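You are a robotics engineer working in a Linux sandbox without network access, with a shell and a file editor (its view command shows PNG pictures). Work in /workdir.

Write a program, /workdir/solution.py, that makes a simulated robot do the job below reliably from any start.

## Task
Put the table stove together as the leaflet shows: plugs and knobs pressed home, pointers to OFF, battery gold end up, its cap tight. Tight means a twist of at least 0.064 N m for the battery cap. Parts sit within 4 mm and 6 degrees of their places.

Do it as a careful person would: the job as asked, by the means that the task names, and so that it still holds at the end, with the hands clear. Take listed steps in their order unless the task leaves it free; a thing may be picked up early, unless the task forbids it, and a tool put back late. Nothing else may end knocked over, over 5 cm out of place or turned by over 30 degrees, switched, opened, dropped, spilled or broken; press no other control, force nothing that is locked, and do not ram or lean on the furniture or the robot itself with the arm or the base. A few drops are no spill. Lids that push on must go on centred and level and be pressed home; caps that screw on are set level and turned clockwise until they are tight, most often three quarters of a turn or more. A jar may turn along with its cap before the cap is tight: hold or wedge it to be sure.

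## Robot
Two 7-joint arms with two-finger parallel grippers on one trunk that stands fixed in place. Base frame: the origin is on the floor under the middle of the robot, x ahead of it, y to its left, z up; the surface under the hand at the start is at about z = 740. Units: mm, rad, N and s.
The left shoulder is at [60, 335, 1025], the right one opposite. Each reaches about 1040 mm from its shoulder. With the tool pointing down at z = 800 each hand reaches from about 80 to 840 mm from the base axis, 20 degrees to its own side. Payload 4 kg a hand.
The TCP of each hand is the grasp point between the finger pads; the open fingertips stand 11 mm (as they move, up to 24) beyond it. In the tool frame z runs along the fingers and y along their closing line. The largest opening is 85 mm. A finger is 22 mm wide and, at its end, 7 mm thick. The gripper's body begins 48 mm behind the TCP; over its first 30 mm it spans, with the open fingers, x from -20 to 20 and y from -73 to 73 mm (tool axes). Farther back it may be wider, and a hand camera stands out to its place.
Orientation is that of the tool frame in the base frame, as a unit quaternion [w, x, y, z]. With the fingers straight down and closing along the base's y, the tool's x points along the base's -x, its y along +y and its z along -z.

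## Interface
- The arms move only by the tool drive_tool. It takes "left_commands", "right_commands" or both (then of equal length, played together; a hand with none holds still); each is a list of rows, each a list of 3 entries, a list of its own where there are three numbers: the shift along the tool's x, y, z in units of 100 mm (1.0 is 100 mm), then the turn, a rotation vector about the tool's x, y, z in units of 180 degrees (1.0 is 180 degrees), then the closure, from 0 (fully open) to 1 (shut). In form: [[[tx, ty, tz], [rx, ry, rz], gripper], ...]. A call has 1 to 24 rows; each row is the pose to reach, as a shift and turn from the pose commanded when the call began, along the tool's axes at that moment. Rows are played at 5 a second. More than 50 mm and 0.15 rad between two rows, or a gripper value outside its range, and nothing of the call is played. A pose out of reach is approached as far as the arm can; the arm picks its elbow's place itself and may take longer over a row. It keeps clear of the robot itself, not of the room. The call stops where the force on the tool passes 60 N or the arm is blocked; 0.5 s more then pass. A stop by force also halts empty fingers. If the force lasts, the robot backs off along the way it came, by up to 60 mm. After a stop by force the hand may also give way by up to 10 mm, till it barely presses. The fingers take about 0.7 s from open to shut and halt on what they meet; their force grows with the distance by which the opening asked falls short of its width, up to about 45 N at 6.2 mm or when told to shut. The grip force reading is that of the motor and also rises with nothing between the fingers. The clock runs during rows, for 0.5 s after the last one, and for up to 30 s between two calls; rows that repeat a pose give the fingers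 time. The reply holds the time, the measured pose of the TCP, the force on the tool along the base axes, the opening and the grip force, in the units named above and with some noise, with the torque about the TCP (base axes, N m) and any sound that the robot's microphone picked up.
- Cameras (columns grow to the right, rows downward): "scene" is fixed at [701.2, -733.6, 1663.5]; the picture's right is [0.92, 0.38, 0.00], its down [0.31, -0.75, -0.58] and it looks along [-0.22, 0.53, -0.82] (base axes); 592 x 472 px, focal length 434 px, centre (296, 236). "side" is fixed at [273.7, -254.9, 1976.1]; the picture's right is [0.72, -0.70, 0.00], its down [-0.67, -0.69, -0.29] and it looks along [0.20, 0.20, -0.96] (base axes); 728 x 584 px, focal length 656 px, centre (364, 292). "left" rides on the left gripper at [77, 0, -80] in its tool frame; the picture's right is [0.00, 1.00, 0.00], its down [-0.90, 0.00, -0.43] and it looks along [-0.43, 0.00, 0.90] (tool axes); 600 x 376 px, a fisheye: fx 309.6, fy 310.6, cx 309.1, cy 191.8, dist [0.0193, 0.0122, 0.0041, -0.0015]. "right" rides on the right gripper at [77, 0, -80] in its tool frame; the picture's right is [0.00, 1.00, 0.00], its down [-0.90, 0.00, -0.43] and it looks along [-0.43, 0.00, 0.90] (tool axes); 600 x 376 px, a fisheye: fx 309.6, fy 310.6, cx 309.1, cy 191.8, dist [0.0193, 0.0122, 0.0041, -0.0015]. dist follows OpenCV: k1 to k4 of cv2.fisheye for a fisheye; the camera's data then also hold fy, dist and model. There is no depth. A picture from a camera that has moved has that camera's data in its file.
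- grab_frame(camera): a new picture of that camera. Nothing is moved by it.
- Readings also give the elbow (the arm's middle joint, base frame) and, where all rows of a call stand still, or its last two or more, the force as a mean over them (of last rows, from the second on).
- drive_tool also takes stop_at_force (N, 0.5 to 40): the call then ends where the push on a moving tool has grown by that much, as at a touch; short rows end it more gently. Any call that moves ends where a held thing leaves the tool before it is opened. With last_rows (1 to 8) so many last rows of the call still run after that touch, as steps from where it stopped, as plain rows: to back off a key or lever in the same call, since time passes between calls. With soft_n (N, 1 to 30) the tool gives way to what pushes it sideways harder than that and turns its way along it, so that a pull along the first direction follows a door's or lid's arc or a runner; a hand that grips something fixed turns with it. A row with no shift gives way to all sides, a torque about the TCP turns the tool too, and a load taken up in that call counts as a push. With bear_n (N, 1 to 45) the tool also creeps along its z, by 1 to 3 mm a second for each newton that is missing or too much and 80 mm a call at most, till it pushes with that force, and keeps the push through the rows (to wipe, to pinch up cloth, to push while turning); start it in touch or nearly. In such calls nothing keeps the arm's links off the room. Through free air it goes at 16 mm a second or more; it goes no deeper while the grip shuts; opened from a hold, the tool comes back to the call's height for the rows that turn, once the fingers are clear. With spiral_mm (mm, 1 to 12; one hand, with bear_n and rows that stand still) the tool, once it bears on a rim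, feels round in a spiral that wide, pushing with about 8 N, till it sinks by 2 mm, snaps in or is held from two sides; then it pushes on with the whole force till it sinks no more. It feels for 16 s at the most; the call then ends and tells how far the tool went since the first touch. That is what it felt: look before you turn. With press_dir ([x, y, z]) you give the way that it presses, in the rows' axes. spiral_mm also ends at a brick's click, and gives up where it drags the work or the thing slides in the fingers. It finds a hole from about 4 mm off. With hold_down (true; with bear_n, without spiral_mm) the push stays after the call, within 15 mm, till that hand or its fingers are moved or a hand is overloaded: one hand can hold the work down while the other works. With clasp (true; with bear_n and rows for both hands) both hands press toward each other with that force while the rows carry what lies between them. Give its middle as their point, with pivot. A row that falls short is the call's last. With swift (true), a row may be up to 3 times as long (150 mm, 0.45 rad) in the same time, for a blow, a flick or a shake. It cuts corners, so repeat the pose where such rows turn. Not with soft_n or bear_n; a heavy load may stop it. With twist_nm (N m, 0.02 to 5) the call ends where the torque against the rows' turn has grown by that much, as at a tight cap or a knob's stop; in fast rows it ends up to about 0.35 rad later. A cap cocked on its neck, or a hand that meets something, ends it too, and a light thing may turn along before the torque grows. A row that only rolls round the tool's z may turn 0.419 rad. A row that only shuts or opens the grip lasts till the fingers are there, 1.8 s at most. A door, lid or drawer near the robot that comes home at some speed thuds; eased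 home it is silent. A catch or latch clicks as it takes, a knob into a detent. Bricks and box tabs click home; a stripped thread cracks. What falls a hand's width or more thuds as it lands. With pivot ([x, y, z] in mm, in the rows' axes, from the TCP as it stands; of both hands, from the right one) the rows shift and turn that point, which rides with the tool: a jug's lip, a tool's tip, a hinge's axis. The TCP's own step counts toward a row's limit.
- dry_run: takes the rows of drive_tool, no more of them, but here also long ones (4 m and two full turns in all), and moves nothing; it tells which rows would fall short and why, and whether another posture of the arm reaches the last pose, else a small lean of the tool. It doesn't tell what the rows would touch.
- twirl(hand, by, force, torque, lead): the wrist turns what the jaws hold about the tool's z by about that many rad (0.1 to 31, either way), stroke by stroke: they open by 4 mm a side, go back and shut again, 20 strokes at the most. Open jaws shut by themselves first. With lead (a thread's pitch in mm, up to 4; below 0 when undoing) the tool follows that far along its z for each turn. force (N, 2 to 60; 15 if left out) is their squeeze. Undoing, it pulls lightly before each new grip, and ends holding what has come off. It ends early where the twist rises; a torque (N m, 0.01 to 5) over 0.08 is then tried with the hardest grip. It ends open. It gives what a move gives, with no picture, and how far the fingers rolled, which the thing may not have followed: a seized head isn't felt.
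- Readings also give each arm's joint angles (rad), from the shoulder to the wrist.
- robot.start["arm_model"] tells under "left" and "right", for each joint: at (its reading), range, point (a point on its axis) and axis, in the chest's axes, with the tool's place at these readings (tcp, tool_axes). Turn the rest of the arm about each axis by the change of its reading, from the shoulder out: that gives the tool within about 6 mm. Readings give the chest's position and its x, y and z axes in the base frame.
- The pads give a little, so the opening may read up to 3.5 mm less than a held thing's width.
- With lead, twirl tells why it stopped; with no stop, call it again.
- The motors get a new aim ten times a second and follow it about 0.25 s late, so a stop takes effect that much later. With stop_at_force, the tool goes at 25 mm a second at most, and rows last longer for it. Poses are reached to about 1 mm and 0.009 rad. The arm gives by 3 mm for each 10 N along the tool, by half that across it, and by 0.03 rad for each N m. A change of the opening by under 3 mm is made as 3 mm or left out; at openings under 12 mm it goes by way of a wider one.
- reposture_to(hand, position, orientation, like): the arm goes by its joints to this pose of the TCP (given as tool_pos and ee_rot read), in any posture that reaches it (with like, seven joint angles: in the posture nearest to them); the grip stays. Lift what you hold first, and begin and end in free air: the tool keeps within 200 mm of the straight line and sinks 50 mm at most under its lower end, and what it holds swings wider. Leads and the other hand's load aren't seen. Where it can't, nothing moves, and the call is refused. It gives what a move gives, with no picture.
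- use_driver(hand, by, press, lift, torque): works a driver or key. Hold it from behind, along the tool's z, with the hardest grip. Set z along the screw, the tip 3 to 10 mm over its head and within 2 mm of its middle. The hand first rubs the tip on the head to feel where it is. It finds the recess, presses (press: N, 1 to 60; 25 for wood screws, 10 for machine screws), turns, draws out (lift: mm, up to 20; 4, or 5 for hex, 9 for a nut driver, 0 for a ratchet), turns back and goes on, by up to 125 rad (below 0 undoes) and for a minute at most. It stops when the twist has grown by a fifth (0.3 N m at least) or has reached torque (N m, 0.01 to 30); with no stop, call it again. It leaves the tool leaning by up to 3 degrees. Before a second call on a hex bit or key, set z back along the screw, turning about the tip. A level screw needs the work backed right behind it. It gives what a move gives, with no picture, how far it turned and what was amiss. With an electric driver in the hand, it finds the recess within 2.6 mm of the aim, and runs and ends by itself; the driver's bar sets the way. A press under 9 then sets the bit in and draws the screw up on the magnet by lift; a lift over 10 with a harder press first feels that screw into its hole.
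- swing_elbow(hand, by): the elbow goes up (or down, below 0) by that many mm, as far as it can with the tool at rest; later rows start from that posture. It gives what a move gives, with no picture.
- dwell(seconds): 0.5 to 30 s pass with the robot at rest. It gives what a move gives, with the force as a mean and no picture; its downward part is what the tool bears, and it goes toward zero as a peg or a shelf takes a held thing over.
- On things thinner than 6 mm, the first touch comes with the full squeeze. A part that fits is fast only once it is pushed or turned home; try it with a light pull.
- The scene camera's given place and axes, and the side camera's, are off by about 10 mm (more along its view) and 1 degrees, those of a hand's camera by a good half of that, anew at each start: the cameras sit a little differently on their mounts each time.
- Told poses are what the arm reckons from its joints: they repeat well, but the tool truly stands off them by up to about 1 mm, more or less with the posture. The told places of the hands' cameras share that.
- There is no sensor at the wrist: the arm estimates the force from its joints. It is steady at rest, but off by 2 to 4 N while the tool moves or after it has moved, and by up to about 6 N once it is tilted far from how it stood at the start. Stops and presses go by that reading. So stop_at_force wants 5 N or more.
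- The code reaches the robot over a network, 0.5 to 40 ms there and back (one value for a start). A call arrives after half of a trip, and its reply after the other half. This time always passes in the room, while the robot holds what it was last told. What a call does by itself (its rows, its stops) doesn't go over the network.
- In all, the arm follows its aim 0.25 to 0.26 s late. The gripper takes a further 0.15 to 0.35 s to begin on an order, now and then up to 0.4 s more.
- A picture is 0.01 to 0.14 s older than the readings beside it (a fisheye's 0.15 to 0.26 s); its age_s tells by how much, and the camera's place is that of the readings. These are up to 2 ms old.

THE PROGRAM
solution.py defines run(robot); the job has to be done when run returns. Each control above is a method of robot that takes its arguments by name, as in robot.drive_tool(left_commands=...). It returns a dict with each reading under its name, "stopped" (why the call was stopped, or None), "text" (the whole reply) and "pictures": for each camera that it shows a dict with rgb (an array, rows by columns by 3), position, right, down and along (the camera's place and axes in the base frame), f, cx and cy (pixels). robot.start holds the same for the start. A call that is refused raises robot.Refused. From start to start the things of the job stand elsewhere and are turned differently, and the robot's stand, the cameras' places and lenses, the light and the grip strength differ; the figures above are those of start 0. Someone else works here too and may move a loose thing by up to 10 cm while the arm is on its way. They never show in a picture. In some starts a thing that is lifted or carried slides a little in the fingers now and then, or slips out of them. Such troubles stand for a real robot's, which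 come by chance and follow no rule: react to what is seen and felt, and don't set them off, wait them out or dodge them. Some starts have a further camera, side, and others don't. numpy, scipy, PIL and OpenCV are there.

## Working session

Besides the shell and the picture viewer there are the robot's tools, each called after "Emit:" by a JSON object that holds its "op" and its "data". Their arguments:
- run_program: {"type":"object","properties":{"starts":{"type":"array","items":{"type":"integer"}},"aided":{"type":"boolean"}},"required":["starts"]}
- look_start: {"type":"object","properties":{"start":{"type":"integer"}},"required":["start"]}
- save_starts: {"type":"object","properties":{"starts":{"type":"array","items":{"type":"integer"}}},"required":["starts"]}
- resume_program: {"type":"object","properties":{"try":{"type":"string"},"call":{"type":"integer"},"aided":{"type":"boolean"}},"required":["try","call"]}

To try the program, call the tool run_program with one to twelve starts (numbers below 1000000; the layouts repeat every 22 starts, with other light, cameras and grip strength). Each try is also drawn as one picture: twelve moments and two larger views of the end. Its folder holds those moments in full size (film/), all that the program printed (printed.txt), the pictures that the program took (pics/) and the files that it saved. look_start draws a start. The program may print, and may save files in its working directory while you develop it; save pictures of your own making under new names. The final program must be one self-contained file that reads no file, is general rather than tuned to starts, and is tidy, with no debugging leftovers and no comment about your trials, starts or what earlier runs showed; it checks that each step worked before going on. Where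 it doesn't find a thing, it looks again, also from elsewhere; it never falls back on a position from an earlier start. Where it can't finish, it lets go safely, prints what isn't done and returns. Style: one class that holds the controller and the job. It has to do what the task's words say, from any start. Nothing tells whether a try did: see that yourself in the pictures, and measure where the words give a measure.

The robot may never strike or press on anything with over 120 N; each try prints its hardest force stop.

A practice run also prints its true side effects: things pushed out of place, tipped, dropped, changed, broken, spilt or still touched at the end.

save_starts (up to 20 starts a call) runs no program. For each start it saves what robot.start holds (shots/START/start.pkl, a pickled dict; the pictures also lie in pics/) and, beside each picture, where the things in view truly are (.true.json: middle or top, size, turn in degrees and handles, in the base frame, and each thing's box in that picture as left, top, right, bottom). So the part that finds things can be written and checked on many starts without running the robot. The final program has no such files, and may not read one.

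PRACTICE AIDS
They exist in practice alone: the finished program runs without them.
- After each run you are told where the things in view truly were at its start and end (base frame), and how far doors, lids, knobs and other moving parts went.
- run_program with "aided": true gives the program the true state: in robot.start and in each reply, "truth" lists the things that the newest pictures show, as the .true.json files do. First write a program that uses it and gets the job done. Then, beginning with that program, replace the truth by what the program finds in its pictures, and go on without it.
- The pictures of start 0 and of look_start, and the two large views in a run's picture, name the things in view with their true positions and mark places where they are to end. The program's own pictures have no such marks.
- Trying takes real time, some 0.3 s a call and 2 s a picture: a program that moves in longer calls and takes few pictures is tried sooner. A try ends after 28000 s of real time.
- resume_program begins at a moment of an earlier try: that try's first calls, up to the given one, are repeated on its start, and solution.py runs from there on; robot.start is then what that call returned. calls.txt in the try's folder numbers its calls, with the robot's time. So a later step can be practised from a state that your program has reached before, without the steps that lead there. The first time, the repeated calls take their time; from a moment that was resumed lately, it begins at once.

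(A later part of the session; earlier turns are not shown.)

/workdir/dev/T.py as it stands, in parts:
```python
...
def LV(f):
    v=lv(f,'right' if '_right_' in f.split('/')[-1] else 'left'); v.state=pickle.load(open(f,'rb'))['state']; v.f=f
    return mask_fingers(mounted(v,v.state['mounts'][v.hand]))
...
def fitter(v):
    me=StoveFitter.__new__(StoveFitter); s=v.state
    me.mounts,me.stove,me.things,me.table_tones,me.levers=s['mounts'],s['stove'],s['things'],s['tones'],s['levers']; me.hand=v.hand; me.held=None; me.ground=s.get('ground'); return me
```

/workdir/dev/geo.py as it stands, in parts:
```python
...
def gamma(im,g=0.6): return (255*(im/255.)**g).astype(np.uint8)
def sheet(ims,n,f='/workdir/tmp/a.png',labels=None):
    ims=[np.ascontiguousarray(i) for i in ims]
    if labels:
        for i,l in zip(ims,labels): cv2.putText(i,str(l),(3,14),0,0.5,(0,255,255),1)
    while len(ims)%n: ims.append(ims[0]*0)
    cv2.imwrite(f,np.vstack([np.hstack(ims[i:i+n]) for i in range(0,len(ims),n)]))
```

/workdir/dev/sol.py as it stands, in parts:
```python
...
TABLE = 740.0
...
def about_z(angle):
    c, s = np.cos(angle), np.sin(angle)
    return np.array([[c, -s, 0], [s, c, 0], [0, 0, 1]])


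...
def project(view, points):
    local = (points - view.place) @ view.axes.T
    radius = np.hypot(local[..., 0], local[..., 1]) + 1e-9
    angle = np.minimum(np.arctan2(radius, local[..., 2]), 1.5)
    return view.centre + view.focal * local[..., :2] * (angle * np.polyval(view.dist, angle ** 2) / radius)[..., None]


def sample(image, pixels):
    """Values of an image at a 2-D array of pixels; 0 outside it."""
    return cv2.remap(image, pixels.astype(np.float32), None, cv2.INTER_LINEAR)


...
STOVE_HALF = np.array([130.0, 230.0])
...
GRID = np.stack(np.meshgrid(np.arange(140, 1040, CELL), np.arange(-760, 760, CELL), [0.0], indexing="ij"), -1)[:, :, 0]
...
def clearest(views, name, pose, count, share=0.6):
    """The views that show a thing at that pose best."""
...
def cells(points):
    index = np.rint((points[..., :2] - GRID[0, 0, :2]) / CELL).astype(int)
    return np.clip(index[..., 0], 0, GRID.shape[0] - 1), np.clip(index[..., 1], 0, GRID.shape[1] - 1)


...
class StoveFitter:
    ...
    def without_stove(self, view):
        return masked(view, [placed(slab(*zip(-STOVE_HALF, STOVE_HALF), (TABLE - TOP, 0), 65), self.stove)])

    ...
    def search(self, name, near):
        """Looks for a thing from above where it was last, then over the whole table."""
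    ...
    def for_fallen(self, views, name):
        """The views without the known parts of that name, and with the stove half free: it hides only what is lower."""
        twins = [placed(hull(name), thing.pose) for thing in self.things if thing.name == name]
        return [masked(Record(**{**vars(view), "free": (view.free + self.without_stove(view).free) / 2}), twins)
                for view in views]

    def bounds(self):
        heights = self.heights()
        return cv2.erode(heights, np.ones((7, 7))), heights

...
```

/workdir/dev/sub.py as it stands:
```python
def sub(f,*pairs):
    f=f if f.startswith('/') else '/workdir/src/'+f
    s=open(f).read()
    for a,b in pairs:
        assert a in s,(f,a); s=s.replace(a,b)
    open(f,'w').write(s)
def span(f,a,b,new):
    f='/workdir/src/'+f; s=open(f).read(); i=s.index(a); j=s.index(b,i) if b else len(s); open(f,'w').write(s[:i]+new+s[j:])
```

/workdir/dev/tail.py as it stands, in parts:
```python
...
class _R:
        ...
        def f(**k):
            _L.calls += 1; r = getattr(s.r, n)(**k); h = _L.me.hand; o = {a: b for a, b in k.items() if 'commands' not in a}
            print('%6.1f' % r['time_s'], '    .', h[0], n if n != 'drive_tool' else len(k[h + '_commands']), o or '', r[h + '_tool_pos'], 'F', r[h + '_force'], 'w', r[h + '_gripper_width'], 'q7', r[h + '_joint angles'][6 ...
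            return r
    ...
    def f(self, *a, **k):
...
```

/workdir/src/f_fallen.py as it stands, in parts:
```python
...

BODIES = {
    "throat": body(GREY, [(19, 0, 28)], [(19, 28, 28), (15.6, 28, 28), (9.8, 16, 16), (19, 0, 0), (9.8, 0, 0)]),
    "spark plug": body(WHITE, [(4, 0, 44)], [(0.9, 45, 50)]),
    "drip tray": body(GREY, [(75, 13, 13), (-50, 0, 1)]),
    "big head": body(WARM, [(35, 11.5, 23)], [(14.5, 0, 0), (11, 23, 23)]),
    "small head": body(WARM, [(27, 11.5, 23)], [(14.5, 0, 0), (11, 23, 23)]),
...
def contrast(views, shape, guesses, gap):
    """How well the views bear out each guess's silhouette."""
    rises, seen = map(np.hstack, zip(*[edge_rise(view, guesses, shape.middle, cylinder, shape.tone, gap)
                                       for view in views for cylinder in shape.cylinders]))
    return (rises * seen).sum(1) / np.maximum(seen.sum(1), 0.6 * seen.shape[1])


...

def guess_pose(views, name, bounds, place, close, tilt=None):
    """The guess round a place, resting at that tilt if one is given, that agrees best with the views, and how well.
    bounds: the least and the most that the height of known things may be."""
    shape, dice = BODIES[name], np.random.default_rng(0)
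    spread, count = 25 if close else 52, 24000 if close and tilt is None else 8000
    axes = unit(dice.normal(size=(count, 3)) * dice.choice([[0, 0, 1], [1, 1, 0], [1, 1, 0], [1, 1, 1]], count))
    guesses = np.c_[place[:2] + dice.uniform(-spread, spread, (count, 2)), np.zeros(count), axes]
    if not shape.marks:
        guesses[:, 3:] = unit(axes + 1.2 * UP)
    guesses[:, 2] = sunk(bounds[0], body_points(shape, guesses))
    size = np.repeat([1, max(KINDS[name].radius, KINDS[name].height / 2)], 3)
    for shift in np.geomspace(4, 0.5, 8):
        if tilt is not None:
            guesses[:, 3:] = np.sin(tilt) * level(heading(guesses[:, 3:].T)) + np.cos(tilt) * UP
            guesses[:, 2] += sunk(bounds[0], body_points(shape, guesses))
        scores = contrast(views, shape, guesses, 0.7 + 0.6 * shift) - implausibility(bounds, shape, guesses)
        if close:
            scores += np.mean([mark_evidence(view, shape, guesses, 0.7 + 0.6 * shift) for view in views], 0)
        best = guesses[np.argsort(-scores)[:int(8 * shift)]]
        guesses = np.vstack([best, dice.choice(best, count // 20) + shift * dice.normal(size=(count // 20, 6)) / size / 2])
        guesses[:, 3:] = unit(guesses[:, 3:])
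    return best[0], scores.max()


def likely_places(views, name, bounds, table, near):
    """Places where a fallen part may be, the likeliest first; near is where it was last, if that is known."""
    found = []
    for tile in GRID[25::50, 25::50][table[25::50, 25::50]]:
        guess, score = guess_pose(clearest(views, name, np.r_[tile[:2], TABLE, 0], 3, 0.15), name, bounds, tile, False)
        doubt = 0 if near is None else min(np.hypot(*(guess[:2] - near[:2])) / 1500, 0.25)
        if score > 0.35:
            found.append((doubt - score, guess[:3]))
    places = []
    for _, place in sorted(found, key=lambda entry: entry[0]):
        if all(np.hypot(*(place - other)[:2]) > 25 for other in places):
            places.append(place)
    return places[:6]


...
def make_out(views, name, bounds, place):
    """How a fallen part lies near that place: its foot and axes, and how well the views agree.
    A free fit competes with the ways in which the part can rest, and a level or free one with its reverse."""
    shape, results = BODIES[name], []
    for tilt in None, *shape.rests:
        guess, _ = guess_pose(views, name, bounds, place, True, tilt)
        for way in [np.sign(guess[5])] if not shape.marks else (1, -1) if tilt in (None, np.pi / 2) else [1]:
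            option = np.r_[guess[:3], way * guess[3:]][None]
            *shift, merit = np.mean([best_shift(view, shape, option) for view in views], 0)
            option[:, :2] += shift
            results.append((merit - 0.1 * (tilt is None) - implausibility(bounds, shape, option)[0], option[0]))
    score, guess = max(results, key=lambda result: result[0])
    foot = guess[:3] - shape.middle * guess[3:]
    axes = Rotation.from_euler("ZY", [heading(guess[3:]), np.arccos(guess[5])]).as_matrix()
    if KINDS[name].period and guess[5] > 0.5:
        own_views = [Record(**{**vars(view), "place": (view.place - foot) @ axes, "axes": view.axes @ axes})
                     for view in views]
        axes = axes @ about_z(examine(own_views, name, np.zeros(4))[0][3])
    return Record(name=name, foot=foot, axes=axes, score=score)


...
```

Emit:
{"op": "run_program", "data": {"starts": [7,8,9,10,11,12,13,14], "aided": true}}

```text
start 7: the program ran to its end; ended at 981 s after 385 calls; force stops 0; side effects: none; picture: runs/024_start7/film.png
truly, at the start (base frame, mm): table stove middle [540.0, -12.0, 789.0], turned -90.0 degrees; burner throat middle [834.0, -21.0, 754.0], turned 24.0 degrees; drip tray middle [388.0, 436.0, 746.0], turned -178.0 degrees; big burner head middle [747.0, 128.0, 751.0], turned -89.0 degrees; big burner cap middle [740.0, 244.0, 746.0], turned -9.0 degrees; round pan rest middle [612.0, 424.0, 772.0], turned 14.0 degrees; chrome knob ring middle [357.0, 286.0, 743.0], turned -98.0 degrees; burner throat middle [737.0, -45.0, 754.0], turned 153.0 degrees; drip tray middle [386.0, -485.0, 746.0], turned -117.0 degrees; small burner head middle [728.0, -227.0, 751.0], turned -93.0 degrees; small burner cap middle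 [732.0, 33.0, 746.0], turned 79.0 degrees; round pan rest middle [777.0, -419.0, 772.0], turned -124.0 degrees; chrome knob ring middle [436.0, -321.0, 743.0], turned -117.0 degrees; simmer cap middle [804.0, -255.0, 749.0], turned 179.0 degrees; ignition battery middle [515.0, 288.0, 765.0], turned -148.0 degrees; spark plug middle [333.0, 65.0, 770.0], turned -66.0 degrees
truly, at the end (base frame, mm):

start 8: the program ran to its end; ended at 985 s after 389 calls; force stops 0; side effects: none; picture: runs/024_start8/film.png
truly, at the start (base frame, mm): table stove middle [540.0, 87.0, 789.0], turned -90.0 degrees; burner throat middle [835.0, 418.0, 754.0], turned -136.0 degrees; drip tray middle [375.0, 545.0, 746.0], turned -3.0 degrees; big burner head middle [751.0, 281.0, 751.0], turned 169.0 degrees; big burner cap middle [705.0, 430.0, 746.0], turned -20.0 degrees; round pan rest middle [560.0, 484.0, 772.0], turned -89.0 degrees; chrome knob ring middle [366.0, 219.0, 743.0], turned -2.0 degrees; burner throat middle [815.0, 65.0, 754.0], turned 17.0 degrees; drip tray middle [402.0, -351.0, 746.0], turned -174.0 degrees; small burner head middle [541.0, -221.0, 751.0], turned -8.0 degrees; small burner cap middle [769.0, -109.0, 746.0], turned -113.0 degrees; round pan rest middle [836.0, -273.0, 772.0], turned 168.0 degrees; chrome knob ring middle [355.0, -78.0, 743.0], turned -118.0 degrees; simmer cap middle [773.0, 189.0, 749.0], turned -55.0 degrees; ignition battery middle [299.0, 136.0, 765.0], turned -41.0 degrees; spark plug middle [367.0, 146.0, 770.0], turned -86.0 degrees
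truly, at the end (base frame, mm): table stove middle [540.0, 88.0, 789.0], turned -90.0 degrees; burner throat middle [835.0, 418.0, 754.0], turned -136.0 degrees; drip tray middle [375.0, 545.0, 746.0], turned -2.0 degrees; big burner head middle [751.0, 281.0, 751.0], turned 169.0 degrees; big burner cap middle [705.0, 430.0, 746.0], turned -20.0 degrees; round pan rest middle [560.0, 484.0, 772.0], turned -89.0 degrees; chrome knob ring middle [360.0, 220.0, 743.0], turned -2.0 degrees; burner throat middle [815.0, 65.0, 754.0], turned 17.0 degrees; drip tray middle [402.0, -351.0, 746.0], turned -174.0 degrees; small burner head middle [569.0, -117.0, 813.0], turned -8.0 degrees; small burner cap middle [788.0, -114.0, 746.0], turned -111.0 degrees; round pan rest middle [836.0, -273.0, 772.0], turned 168.0 degrees; chrome knob ring middle [355.0, -78.0, 743.0], turned -118.0 degrees; simmer cap middle [773.0, 189.0, 749.0], turned -55.0 degrees; ignition battery middle [299.0, 136.0, 765.0], turned -41.0 degrees; spark plug middle [549.0, -329.0, 765.0], turned 15.0 degrees

start 9: the program ran to its end; ended at 1216 s after 488 calls; force stops 0; side effects: none; picture: runs/024_start9/film.png
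truly, at the start (base frame, mm): table stove middle [490.0, 37.0, 789.0], turned -90.0 degrees; burner throat middle [670.0, 81.0, 754.0], turned 102.0 degrees; drip tray middle [336.0, 484.0, 746.0], turned -91.0 degrees; big burner head middle [714.0, 185.0, 751.0], turned 135.0 degrees; big burner cap middle [763.0, 372.0, 746.0], turned 172.0 degrees; round pan rest middle [540.0, 492.0, 772.0], turned 76.0 degrees; chrome knob ring middle [282.0, 328.0, 743.0], turned -22.0 degrees; burner throat middle [756.0, 13.0, 754.0], turned -176.0 degrees; drip tray middle [347.0, -340.0, 746.0], turned -97.0 degrees; small burner head middle [675.0, -6.0, 751.0], turned 69.0 degrees; small burner cap middle [689.0, -129.0, 746.0], turned -18.0 degrees; round pan rest middle [559.0, -358.0, 772.0], turned -71.0 degrees; chrome knob ring middle [295.0, -56.0, 743.0], turned -73.0 degrees; simmer cap middle [633.0, 328.0, 749.0], turned -143.0 degrees; ignition battery middle [306.0, -210.0, 765.0], turned 67.0 degrees; spark plug middle [260.0, 133.0, 770.0], turned -83.0 degrees
truly, at the end (base frame, mm): table stove middle [490.0, 37.0, 789.0], turned -90.0 degrees; burner throat middle [670.0, 81.0, 754.0], turned 102.0 degrees; drip tray middle [336.0, 484.0, 746.0], turned -91.0 degrees; big burner head middle [498.0, -550.0, 751.0], turned 89.0 degrees; big burner cap middle [763.0, 372.0, 746.0], turned 172.0 degrees; round pan rest middle [540.0, 492.0, 772.0], turned 76.0 degrees; chrome knob ring middle [282.0, 328.0, 743.0], turned -22.0 degrees; burner throat middle [324.0, 666.0, 754.0], turned -64.0 degrees; drip tray middle [347.0, -340.0, 746.0], turned -97.0 degrees; small burner head middle [680.0, -1.0, 751.0], turned 47.0 degrees; small burner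 cap middle [692.0, -132.0, 746.0], turned -16.0 degrees; round pan rest middle [559.0, -358.0, 772.0], turned -71.0 degrees; chrome knob ring middle [295.0, -56.0, 743.0], turned -73.0 degrees; simmer cap middle [633.0, 328.0, 749.0], turned -143.0 degrees; ignition battery middle [421.0, 656.0, 765.0], turned -92.0 degrees; spark plug middle [260.0, 132.0, 770.0], turned -109.0 degrees

start 10: the program ran to its end; ended at 959 s after 390 calls; force stops 0; side effects: none; picture: runs/024_start10/film.png
truly, at the start (base frame, mm): table stove middle [475.0, -25.0, 789.0], turned -89.0 degrees; burner throat middle [673.0, 23.0, 754.0], turned -64.0 degrees; drip tray middle [324.0, 347.0, 746.0], turned 97.0 degrees; big burner head middle [761.0, 22.0, 751.0], turned 79.0 degrees; big burner cap middle [739.0, 203.0, 746.0], turned -152.0 degrees; round pan rest middle [693.0, 406.0, 772.0], turned -35.0 degrees; chrome knob ring middle [282.0, 137.0, 743.0], turned -22.0 degrees; burner throat middle [646.0, 143.0, 754.0], turned -13.0 degrees; drip tray middle [307.0, -490.0, 746.0], turned -8.0 degrees; small burner head middle [667.0, -238.0, 751.0], turned 170.0 degrees; small burner cap middle [663.0, -413.0, 746.0], turned 83.0 degrees; round pan rest middle [534.0, -570.0, 772.0], turned 19.0 degrees; chrome knob ring middle [294.0, -209.0, 743.0], turned -101.0 degrees; simmer cap middle [675.0, -139.0, 749.0], turned -26.0 degrees; ignition battery middle [379.0, -381.0, 765.0], turned 9.0 degrees; spark plug middle [278.0, -22.0, 770.0], turned -81.0 degrees
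truly, at the end (base frame, mm): table stove middle [475.0, -25.0, 789.0], turned -89.0 degrees; burner throat middle [673.0, 23.0, 754.0], turned -64.0 degrees; drip tray middle [324.0, 347.0, 746.0], turned 97.0 degrees; big burner head middle [761.0, 22.0, 751.0], turned 79.0 degrees; big burner cap middle [739.0, 203.0, 746.0], turned -152.0 degrees; round pan rest middle [693.0, 406.0, 772.0], turned -35.0 degrees; chrome knob ring middle [282.0, 137.0, 743.0], turned -22.0 degrees; burner throat middle [802.0, 116.0, 754.0], turned -60.0 degrees; drip tray middle [307.0, -491.0, 746.0], turned -8.0 degrees; small burner head middle [763.0, -146.0, 751.0], turned -61.0 degrees; small burner cap middle [663.0, -413.0, 746.0], turned 83.0 degrees; round pan rest middle [573.0, -589.0, 772.0], turned 22.0 degrees; chrome knob ring middle [294.0, -209.0, 743.0], turned -101.0 degrees; simmer cap middle [682.0, -128.0, 750.0], turned -31.0 degrees; ignition battery middle [511.0, 523.0, 765.0], turned -105.0 degrees; spark plug middle [549.0, -374.0, 765.0], turned 47.0 degrees

start 11: the program ran to its end; ended at 695 s after 283 calls; force stops 0; side effects: none; picture: runs/024_start11/film.png
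truly, at the start (base frame, mm): table stove middle [490.0, -62.0, 789.0], turned -90.0 degrees; burner throat middle [618.0, 242.0, 754.0], turned 170.0 degrees; drip tray middle [422.0, 352.0, 746.0], turned 44.0 degrees; big burner head middle [749.0, 70.0, 751.0], turned -95.0 degrees; big burner cap middle [751.0, 202.0, 746.0], turned -29.0 degrees; round pan rest middle [669.0, 406.0, 772.0], turned -37.0 degrees; chrome knob ring middle [280.0, 75.0, 743.0], turned -104.0 degrees; burner throat middle [720.0, -72.0, 754.0], turned -146.0 degrees; drip tray middle [364.0, -475.0, 746.0], turned 100.0 degrees; small burner head middle [718.0, -175.0, 751.0], turned -26.0 degrees; small burner cap middle [712.0, -368.0, 746.0], turned 71.0 degrees; round pan rest middle [558.0, -420.0, 772.0], turned -90.0 degrees; chrome knob ring middle [293.0, -152.0, 743.0], turned -20.0 degrees; simmer cap middle [789.0, -198.0, 749.0], turned -19.0 degrees; ignition battery middle [334.0, 135.0, 765.0], turned 153.0 degrees; spark plug middle [311.0, -4.0, 770.0], turned -93.0 degrees
truly, at the end (base frame, mm): table stove middle [490.0, -62.0, 789.0], turned -90.0 degrees; burner throat middle [618.0, 242.0, 754.0], turned 170.0 degrees; drip tray middle [431.0, 361.0, 746.0], turned 45.0 degrees; big burner head middle [752.0, 68.0, 751.0], turned -90.0 degrees; big burner cap middle [769.0, 193.0, 746.0], turned -30.0 degrees; round pan rest middle [669.0, 406.0, 772.0], turned -37.0 degrees; chrome knob ring middle [280.0, 75.0, 743.0], turned -104.0 degrees; burner throat middle [797.0, -22.0, 754.0], turned -157.0 degrees; drip tray middle [364.0, -475.0, 746.0], turned 100.0 degrees; small burner head middle [718.0, -175.0, 751.0], turned -26.0 degrees; small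 burner cap middle [712.0, -368.0, 746.0], turned 71.0 degrees; round pan rest middle [558.0, -420.0, 772.0], turned -90.0 degrees; chrome knob ring middle [293.0, -152.0, 743.0], turned -20.0 degrees; simmer cap middle [789.0, -198.0, 749.0], turned -19.0 degrees; ignition battery middle [334.0, 135.0, 765.0], turned 153.0 degrees; spark plug middle [311.0, -4.0, 770.0], turned -93.0 degrees

start 12: the program ran to its end; ended at 891 s after 367 calls; force stops 0; side effects: none; picture: runs/024_start12/film.png
truly, at the start (base frame, mm): table stove middle [490.0, 38.0, 789.0], turned -90.0 degrees; burner throat middle [537.0, 337.0, 754.0], turned -101.0 degrees; drip tray middle [366.0, 430.0, 746.0], turned -94.0 degrees; big burner head middle [698.0, 186.0, 751.0], turned -91.0 degrees; big burner cap middle [758.0, 399.0, 746.0], turned -134.0 degrees; round pan rest middle [563.0, 524.0, 772.0], turned -77.0 degrees; chrome knob ring middle [309.0, 199.0, 743.0], turned -72.0 degrees; burner throat middle [767.0, -217.0, 754.0], turned -164.0 degrees; drip tray middle [368.0, -422.0, 746.0], turned -33.0 degrees; small burner head middle [670.0, -101.0, 751.0], turned -75.0 degrees; small burner cap middle [669.0, -210.0, 746.0], turned -11.0 degrees; round pan rest middle [710.0, -377.0, 772.0], turned 28.0 degrees; chrome knob ring middle [310.0, -89.0, 743.0], turned 176.0 degrees; simmer cap middle [654.0, 259.0, 749.0], turned -121.0 degrees; ignition battery middle [255.0, -60.0, 765.0], turned 62.0 degrees; spark plug middle [276.0, 82.0, 770.0], turned -88.0 degrees
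truly, at the end (base frame, mm): table stove middle [490.0, 38.0, 789.0], turned -90.0 degrees; burner throat middle [536.0, 339.0, 754.0], turned -109.0 degrees; drip tray middle [366.0, 430.0, 746.0], turned -94.0 degrees; big burner head middle [773.0, 215.0, 751.0], turned -92.0 degrees; big burner cap middle [758.0, 399.0, 746.0], turned -134.0 degrees; round pan rest middle [563.0, 524.0, 772.0], turned -77.0 degrees; chrome knob ring middle [309.0, 199.0, 743.0], turned -72.0 degrees; burner throat middle [424.0, 657.0, 754.0], turned 153.0 degrees; drip tray middle [368.0, -422.0, 746.0], turned -33.0 degrees; small burner head middle [670.0, -101.0, 751.0], turned -75.0 degrees; small burner cap middle [669.0, -210.0, 746.0], turned -11.0 degrees; round pan rest middle [710.0, -377.0, 772.0], turned 28.0 degrees; chrome knob ring middle [310.0, -89.0, 743.0], turned 176.0 degrees; simmer cap middle [654.0, 259.0, 749.0], turned -121.0 degrees; ignition battery middle [255.0, -60.0, 765.0], turned 62.0 degrees; stove knob middle [315.0, 302.0, 754.0], turned -160.0 degrees

start 13: the program ran to its end; ended at 1010 s after 421 calls; force stops 0; side effects: stove big knob on the floor; picture: runs/024_start13/film.png
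truly, at the start (base frame, mm): table stove middle [490.0, 37.0, 789.0], turned -90.0 degrees; burner throat middle [700.0, 107.0, 754.0], turned -99.0 degrees; drip tray middle [301.0, 440.0, 746.0], turned -169.0 degrees; big burner head middle [687.0, 271.0, 751.0], turned 179.0 degrees; big burner cap middle [788.0, 381.0, 746.0], turned 136.0 degrees; round pan rest middle [526.0, 393.0, 772.0], turned -83.0 degrees; chrome knob ring middle [316.0, 194.0, 743.0], turned -19.0 degrees; burner throat middle [678.0, 33.0, 754.0], turned -87.0 degrees; drip tray middle [449.0, -397.0, 746.0], turned 164.0 degrees; small burner head middle [687.0, -75.0, 751.0], turned -118.0 degrees; small burner cap middle [711.0, -235.0, 746.0], turned -97.0 degrees; round pan rest middle [711.0, -397.0, 772.0], turned -105.0 degrees; chrome knob ring middle [305.0, -121.0, 743.0], turned -47.0 degrees; simmer cap middle [800.0, 272.0, 749.0], turned -15.0 degrees; ignition battery middle [264.0, 192.0, 765.0], turned 92.0 degrees; spark plug middle [309.0, 123.0, 770.0], turned -95.0 degrees
truly, at the end (base frame, mm):

start 14: the program ran to its end; ended at 1039 s after 421 calls; force stops 0; side effects: none; picture: runs/024_start14/film.png
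truly, at the start (base frame, mm): table stove middle [534.0, 26.0, 789.0], turned -88.0 degrees; burner throat middle [757.0, 194.0, 754.0], turned 113.0 degrees; drip tray middle [371.0, 425.0, 746.0], turned -157.0 degrees; big burner head middle [737.0, 86.0, 751.0], turned 76.0 degrees; big burner cap middle [666.0, 346.0, 746.0], turned 33.0 degrees; round pan rest middle [621.0, 562.0, 772.0], turned 44.0 degrees; chrome knob ring middle [344.0, 223.0, 743.0], turned 2.0 degrees; burner throat middle [727.0, -46.0, 754.0], turned -79.0 degrees; drip tray middle [434.0, -343.0, 746.0], turned -86.0 degrees; small burner head middle [755.0, -118.0, 751.0], turned -20.0 degrees; small burner cap middle [753.0, -205.0, 746.0], turned -97.0 degrees; round pan rest middle [649.0, -371.0, 772.0], turned -160.0 degrees; chrome knob ring middle [328.0, -124.0, 743.0], turned 61.0 degrees; simmer cap middle [819.0, -253.0, 749.0], turned -13.0 degrees; ignition battery middle [298.0, 175.0, 765.0], turned -108.0 degrees; spark plug middle [355.0, 79.0, 770.0], turned -92.0 degrees
truly, at the end (base frame, mm): table stove middle [534.0, 26.0, 789.0], turned -88.0 degrees; burner throat middle [777.0, 184.0, 759.0], turned 58.0 degrees; drip tray middle [368.0, 424.0, 746.0], turned -160.0 degrees; big burner head middle [737.0, 86.0, 751.0], turned 76.0 degrees; big burner cap middle [550.0, 376.0, 746.0], turned 146.0 degrees; round pan rest middle [621.0, 562.0, 772.0], turned 44.0 degrees; chrome knob ring middle [344.0, 223.0, 743.0], turned 2.0 degrees; burner throat middle [818.0, -18.0, 754.0], turned -85.0 degrees; drip tray middle [434.0, -343.0, 746.0], turned -86.0 degrees; small burner head middle [447.0, 632.0, 751.0], turned -72.0 degrees; small burner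 cap middle [753.0, -205.0, 746.0], turned -97.0 degrees; round pan rest middle [649.0, -371.0, 772.0], turned -160.0 degrees; chrome knob ring middle [328.0, -124.0, 743.0], turned 61.0 degrees; simmer cap middle [819.0, -253.0, 749.0], turned -13.0 degrees; ignition battery middle [298.0, 175.0, 765.0], turned -108.0 degrees; spark plug middle [510.0, -524.0, 765.0], turned -167.0 degrees
```

```bash
cd /workdir; python dev/sumdrop.py runs/024_* | cut -c1-420; grep -l Traceback runs/024*/log.txt
```

```text
== runs/024_start10
SMALL HEAD @81 | p29(763,-145,744)t0 s1.01 => OK [([763.0, -146.0, 751.0], 0, -61.0)]
THROAT @203 | p46(268,134,775)t180 s.23 | p49(802,115,740)t0 s1.20 => OK [([673.0, 23.0, 754.0], 0, -64.0), (
SPARK PLUG @342 | p66(558,-591,744)t90 s.43 | p69(340,-9,809)t90 s.44 | p72(391,-96,806)t90 s.63 | p75(331,-29,806)t90 s.36 | p78(264,152,751)t90 s.30 | p81(675,39,812)t180 s.34 R c2.5 p1.57 H | p84(493,317,744)t90 s.90 L c2.1 p1.57 H | p87(548,-374,740)t0 s.52 => FAIL [([549.0, -374.0, 765.0], 0, 47.0)]
PAN REST @666 | p104(573,-589,740)t0 s.84 => OK [([573.0, -589.0, 772.0], 0, 22.0), 
BATTERY @779 | p121(376,-383,747)t90 s.94 R c1.0 p-1.57 H | p124(510,523,740)t0 s.88 => OK [([511.0, 523.0, 765.0], 0, -105.0)]
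== runs/024_start11
BIG CAP @84 | p29(769,194,740)t0 s.87 => OK [([769.0, 193.0, 746.0], 0, -30.0)]
DRIP TRAY @202 | p46(431,362,740)t0 s.86 => OK [([431.0, 361.0, 746.0], 0, 45.0), (
KNOB @315 | p63(321,185,740)t0 s.99 => OK 
BIG HEAD @446 | p80(751,68,740)t0 s1.16 => OK [([752.0, 68.0, 751.0], 0, -90.0)]
THROAT @560 | p97(287,-149,766)t90 s.24 | p100(279,83,766)t90 s.23 | p103(797,-21,740)t0 s1.30 => OK [([797.0, -22.0, 754.0], 0, -157.0),
== runs/024_start12
SPARK PLUG @84 | p29(350,78,744)t90 s.38 | p32(298,-84,751)t90 s.44 | p35(314,300,818)t180 s.34 | p38(301,49,764)t90 s.27 | p41(523,-648,744)t90 s.23 | p44(815,252,750)t90 s.51 => FAIL 
BIG HEAD @289 | p64(773,215,740)t0 s1.15 => OK [([773.0, 215.0, 751.0], 0, -92.0)]
skip throat RuntimeError('the left hand was stopped: stopped in row 5 (left hand): the held thing left the tool;
THROAT @399 | p81(536,340,740)t0 s1.33 => OK [([536.0, 339.0, 754.0], 0, -109.0),
SPARK PLUG @525 | p98(350,70,744)t90 s.38 | p101(352,27,744)t90 s.42 | p104(258,-63,751)t90 s.44 | p107(315,300,818)t180 s.33 | p110(522,-647,744)t90 s.22 | p113(415,-180,806)t90 s.27 => FAIL [([334.0, 100.0, 765.0], 0, -78.0)]
THROAT @707 | p130(874,-193,768)t180 s1.15 R c1.8 p-2.62 H | p133(423,657,740)t0 s1.28 => OK [([424.0, 657.0, 754.0], 0, 153.0), 
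== runs/024_start13
KNOB @80 | p29(331,73,758)t90 s.54 | p32(837,-140,798)t90 s.51 | p35(837,-195,789)t76 s.64 | p38(852,-661,758)t90 s.29 | p41(853,-187,878)t126 s.36 | p44(308,-663,760)t109 s.16 R c18.2 p-0.52 | p47(848,-183,863)t90 s.33 => FAIL 
SPARK PLUG @339 | p64(340,80,764)t90 s.37 | p67(294,191,790)t180 s.35 | p70(300,-144,751)t90 s.31 | p73(306,-168,772)t90 s.36 | p76(360,-136,795)t78 s.34 | p79(337,69,744)t90 s.51 => FAIL [([446.0, 83.0, 744.0], 90, -16.0)]
BATTERY CAP @527 | p96(707,22,755)t90 s.81 R c17.1 p2.09 H | p99(451,624,740)t0 s.93 => OK 
BIG CAP @704 | p116(342,98,774)t90 s.45 | p119(621,303,741)t8 s.35 | p122(547,307,774)t90 s.37 | p125(551,478,774)t90 s.43 | p128(598,446,774)t90 s.44 | p131(725,-483,774)t90 s.40 => FAIL [([621.0, 303.0, 746.0], 0, 179.0)]
PAN REST @885 | p148(670,-217,771)t21 s.76 R c-1.3 p0.10 | p151(661,-502,740)t0 s.82 => OK 
== runs/024_start14
SMALL HEAD @81 | p29(784,-97,763)t180 s1.07 R c2.8 p-2.88 H | p32(445,632,740)t0 s1.13 => OK [([447.0, 632.0, 751.0], 0, -72.0)]
BIG CAP @276 | p49(651,296,775)t108 s.70 | p52(389,52,774)t90 s.43 | p55(510,282,774)t90 s.22 | p58(669,254,774)t90 s.31 | p61(294,-681,774)t90 s.15 | p64(704,96,774)t90 s.23 L c1.9 p2.09 H | p67(510,-524,753)t180 s1.13 R c0.9 p-3.14 H | p70(548,378,740)t0 s.85 => OK [([550.0, 376.0, 746.0], 0, 146.0)]
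SPARK PLUG @609 | p87(346,122,744)t90 s.84 L c2.7 p1.57 H | p90(510,-524,740)t0 s.52 => FAIL [([510.0, -524.0, 765.0], 0, -167.0)
DRIP TRAY @797 | p107(367,424,740)t0 s.84 => OK [([368.0, 424.0, 746.0], 0, -160.0),
THROAT @919 | p124(320,-125,766)t90 s.25 | p127(818,-18,740)t0 s1.30 => OK [([818.0, -18.0, 754.0], 0, -85.0), 
== runs/024_start7
skip simmer cap RuntimeError('the right hand was stopped: stopped in row 5 (right hand): the held thing left the too
SIMMER CAP @76 | p29(804,-259,743)t43 s1.13 R c-0.7 p0.79 | p32(549,-373,740)t0 s1.01 => OK [([549.0, -374.0, 749.0], 0, -65.0)]
THROAT @254 | p49(818,-18,740)t0 s1.31 => OK [([737.0, -45.0, 754.0], 0, 153.0), 
THROAT @392 | p66(728,-66,768)t180 s.31 | p69(732,77,759)t90 s.21 | p72(271,-632,759)t90 s.11 | p75(868,-230,789)t79 s.35 | p78(747,213,772)t90 s.19 | p81(228,75,759)t90 s.04 => FAIL 
SPARK PLUG @622 | p98(409,70,744)t90 s.50 | p101(213,93,744)t90 s.21 | p104(213,163,744)t90 s.30 | p107(809,-413,744)t90 s.47 | p110(222,-2,744)t90 s.23 | p113(214,-86,744)t90 s.25 => FAIL 
BATTERY @814 | p130(491,53,809)t90 s.97 R c0.9 p1.57 H | p133(453,625,740)t0 s.89 => OK 
== runs/024_start8
SMALL CAP @81 | p29(788,-114,740)t0 s.95 => OK [([788.0, -114.0, 746.0], 0, -111.0)
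DRIP TRAY @194 | p46(376,545,740)t0 s.82 => OK [([375.0, 545.0, 746.0], 0, -2.0), (
SPARK PLUG @318 | p63(370,141,764)t90 s.85 L c2.1 p-1.57 H | p66(548,-329,740)t0 s.43 => FAIL [([549.0, -329.0, 765.0], 0, 15.0)]
SMALL HEAD @504 | p83(569,-117,802)t0 s1.09 => OK [([569.0, -117.0, 813.0], 0, -8.0)]
KNOB @618 | p100(396,214,768)t180 s.68 | p102(170,457,756)t80 s.32 | p105(291,137,775)t126 s.20 | p108(173,133,762)t126 s.20 | p111(264,-145,758)t90 s.07 | p114(403,133,772)t68 s.33 L c16.6 p-3.14 H | p117(533,-459,768)t180 s1.36 R c0.0 p-3.14 H | p120(350,720,740)t0 s.24 => FAIL 
== runs/024_start9
BIG HEAD @83 | p29(661,179,763)t180 s.98 L c0.0 p-3.14 H | p32(498,-550,740)t0 s1.04 => OK [([498.0, -550.0, 751.0], 0, 89.0)]
BATTERY @268 | p49(310,-151,747)t90 s.95 R c7.1 p0 | p52(366,-597,747)t90 s.97 R c1.0 p1.57 H | p55(421,656,740)t0 s.89 => OK [([421.0, 656.0, 765.0], 0, -92.0)]
KNOB @505 | p72(296,133,766)t90 s.34 | p75(290,-53,747)t0 s.22 | p78(285,328,747)t0 s.41 | p81(488,563,763)t90 s.37 | p84(647,-18,758)t90 s.32 | p87(818,-59,806)t90 s.52 => FAIL 
SPARK PLUG @724 | p104(340,96,744)t90 s.42 | p107(280,-148,818)t180 s.38 | p110(544,567,747)t90 s.40 | p113(342,-137,839)t90 s.22 | p116(260,134,810)t180 s.63 | p119(828,257,788)t152 s.54 L c0.3 p-3.14 H | p122(260,132,810)t180 s.66 L c0.4 p-3.14 H | p125(259,132,810)t180 s.64 L c0.4 p-3.14 H | p128(260,132,810)t180 s.61 L c0.4 p-3.14 H | p131(259,132,810)t180 s.64 => FAIL [([260.0, 132.0, 770.0], 0, -109.0)]
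THROAT @1042 | p148(644,-114,768)t180 s1.12 R c18.0 p-3.14 H | p151(324,666,740)t0 s1.41 => OK [([324.0, 666.0, 754.0], 0, -64.0), 
```

```bash
cd /workdir/dev; cat > M.py <<'E'
# M.py run start:firstpic[:x:y:half] -> colour mosaics of the tour before that picture
from F import *
def tourviews(run,pic):
    fs=[f for f in sorted(glob.glob(f'/workdir/runs/{run}/v*.pkl')) if int(f.split('/')[-1][1:4])<pic and re.search('recover|search|survey',f)]
    return [LV(f) for f in fs[-12:]]
def colour(V,x0,x1,y0,y1,z=745,res=1.):
    P=np.stack(np.meshgrid(np.arange(x1,x0,-res),np.arange(y1,y0,-res),[z],indexing='ij'),-1)[:,:,0]; best=np.zeros(P.shape[:2]); out=np.zeros(P.shape[:2]+(3,),np.uint8)
    me=fitter(V[-1]); on=(np.abs(((P-me.stove[:3])@about_z(me.stove[3]))[...,:2])<STOVE_HALF).all(-1); P[on,2]=805
    for v in V:
        u=project(v,P); r=P-v.place; w=np.where(on,sample(v.free,u)>.99,sample(me.without_stove(v).free,u)>.99)*r[...,2]**2/(r**2).sum(-1)**1.5; m=w>best; out[m]=sample(v.rgb[...,::-1].copy(),u)[m]; best=np.maximum(best,w)
    return gamma(out,.8)
if __name__=='__main__':
    ims=[]
    for a in sys.argv[2:]:
        s,p,*c=map(int,a.split(':')); x,y,h=c or (560,0,400); V=tourviews(f'{sys.argv[1]}_start{s}',p)
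        ims.append(cv2.resize(colour(V,x-h,x+h,y-h,y+h,res=h/230),(460,460)))
    sheet(ims,3,labels=sys.argv[2:])
E
python M.py 024 12:29:380:60:230 13:64:380:60:230 7:98:380:60:230 7:66:750:-50:290 9:72:380:60:300 13:116:620:300:150
```

```text
(no output)
```

View /workdir/tmp/a.png

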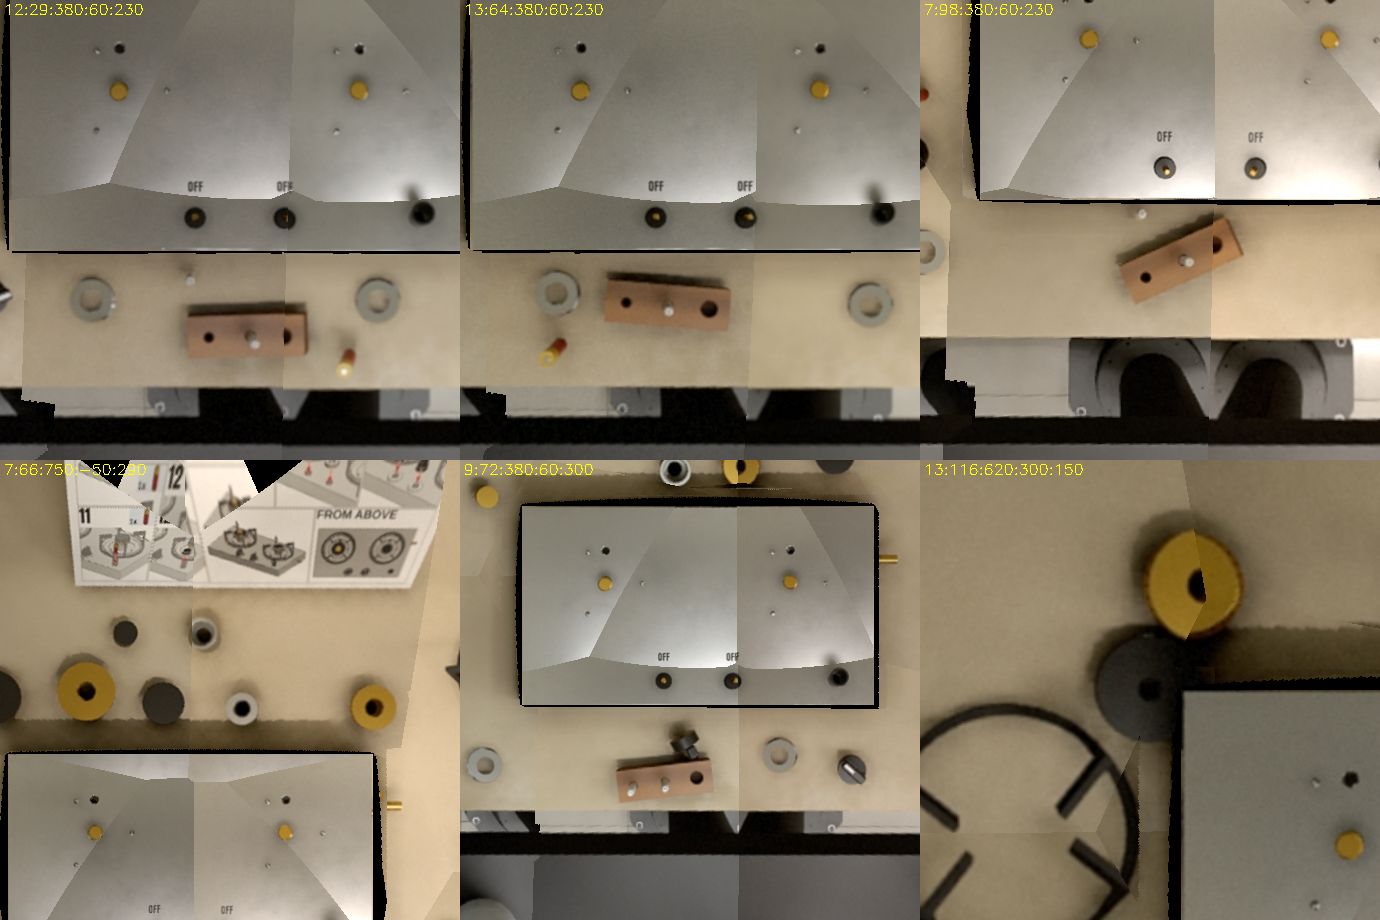

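```bash
cd /workdir/dev; python F.py 024 7:66 8:100 8:117 8:120 8:66 10:87 14:90 10:72 9:116 14:49 13:35 13:119
```

```text
(no output)
```

View /workdir/tmp/a.png

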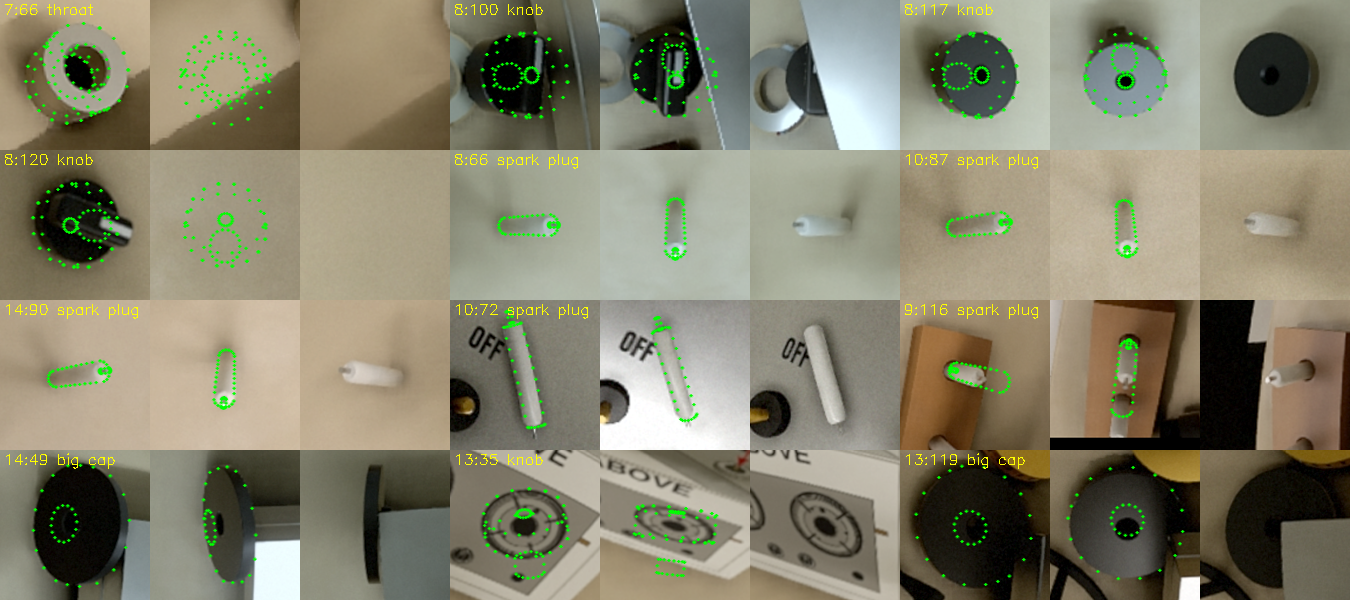

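```bash
cd /workdir/dev
cat > q.py <<'E'
from sub import *
sub('f_fallen.py',('place, close, tilt=None):','place, tilt=None, earlier=()):'),
('''may be."""
    shape, dice = BODIES[name], np.random.default_rng(0)
''','''may be.
    earlier: views from before the fall, for a wide and rough search; what they show as well counts for little."""
    shape, dice, close = BODIES[name], np.random.default_rng(0), not earlier
'''),
('''for view in views], 0)
        best = guesses''','''for view in views], 0)
        else:
            scores -= KK * contrast(earlier, shape, guesses, 0.7 + 0.6 * shift)
        best = guesses'''),
('place, True, tilt)','place, tilt)'),
('def likely_places(views, name,','def likely_places(views, earlier, name,'),
('''        guess, score = guess_pose(clearest(views, name, np.r_[tile[:2], TABLE, 0], 3, 0.15), name, bounds, tile, False)
''','''        now, then = [clearest(some, name, np.r_[tile[:2], TABLE, 0], 3, 0.15) for some in (views, earlier)]
        guess, score = guess_pose(now, name, bounds, tile, earlier=then)
'''),('if score > 0.35:','if score > 0.2 and table[cells(guess)]:'),('BODIES = {','KK = 0.8\nBODIES = {'))
E
python q.py
cat > t18.py <<'E'
from M import *
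from multiprocessing import Pool
C=[('024_start12',29,'spark plug',334,100),('024_start7',98,'spark plug',395,66),('024_start10',66,'spark plug',405,-110),('024_start14',87,'spark plug',346,100),('024_start8',63,'spark plug',370,130),
('024_start9',72,'knob',308,70),('024_start13',116,'big cap',621,303),('024_start10',46,'throat',802,115),('024_start11',97,'throat',797,-21),('024_start14',49,'big cap',651,296),('024_start8',100,'knob',396,214),('024_start12',81,'throat',536,340),('024_start13',148,'pan rest',670,-217),('024_start7',29,'simmer cap',804,-259)]
def one(c):
    run,pic,name,x,y=c; V=tourviews(run,pic-2); me=fitter(V[-1]); me.ground=me.ground.astype(float); me.table=V[-1].state['table']
    E=me.for_fallen(G(run,'survey-'),'none'); V=me.for_fallen(V,name); b=me.bounds(); out=[]
    for tile in GRID[25::50,25::50][me.table[25::50,25::50]]:
        if np.hypot(tile[0]-x,tile[1]-y)>200: continue
        now,then=[clearest(s,name,np.r_[tile[:2],TABLE,0],3,.15) for s in (V,E)]; g,s=guess_pose(now,name,b,tile,earlier=then); out.append((s,np.hypot(g[0]-x,g[1]-y)<26))
    return '%s:%d %s %.2f/%.2f'%(run[9:],pic,name[-4:],max([s for s,t in out if t]+[0]),max(s for s,t in out if not t))
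for a in sys.argv[1:]:
    exec(a,vars(sol)); print(a,' | '.join(Pool(2).map(one,[c for c in C if c[2]==getattr(sol,'ONLY',c[2])])))
E
time OMP_NUM_THREADS=1 python t18.py KK=0 KK=.5 KK=.8
```

```text
KK=0 12:29 plug 0.87/0.58 | 7:98 plug 0.75/0.54 | 10:66 plug 0.00/0.61 | 14:87 plug 0.00/0.76 | 8:63 plug 0.60/0.83 | 9:72 knob 0.00/0.78 | 13:116  cap 0.67/0.64 | 10:46 roat 0.53/0.42 | 11:97 roat 0.59/0.41 | 14:49  cap 0.92/0.53 | 8:100 knob 0.85/0.66 | 12:81 roat 0.69/0.34 | 13:148 rest 0.45/0.34 | 7:29  cap 0.88/0.47
KK=.5 12:29 plug 0.86/0.46 | 7:98 plug 0.71/0.44 | 10:66 plug 0.00/0.56 | 14:87 plug 0.00/0.74 | 8:63 plug 0.59/0.82 | 9:72 knob 0.75/0.56 | 13:116  cap 0.64/0.52 | 10:46 roat 0.52/0.32 | 11:97 roat 0.58/0.39 | 14:49  cap 0.89/0.52 | 8:100 knob 0.82/0.57 | 12:81 roat 0.59/0.26 | 13:148 rest 0.42/0.34 | 7:29  cap 0.84/0.42
KK=.8 12:29 plug 0.86/0.45 | 7:98 plug 0.68/0.38 | 10:66 plug 0.00/0.52 | 14:87 plug 0.00/0.73 | 8:63 plug 0.60/0.82 | 9:72 knob 0.73/0.53 | 13:116  cap 0.64/0.46 | 10:46 roat 0.53/0.29 | 11:97 roat 0.57/0.37 | 14:49  cap 0.88/0.48 | 8:100 knob 0.82/0.55 | 12:81 roat 0.50/0.25 | 13:148 rest 0.42/0.34 | 7:29  cap 0.83/0.43
real	2m54.875s
user	4m55.031s
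sys	0m13.536s
```

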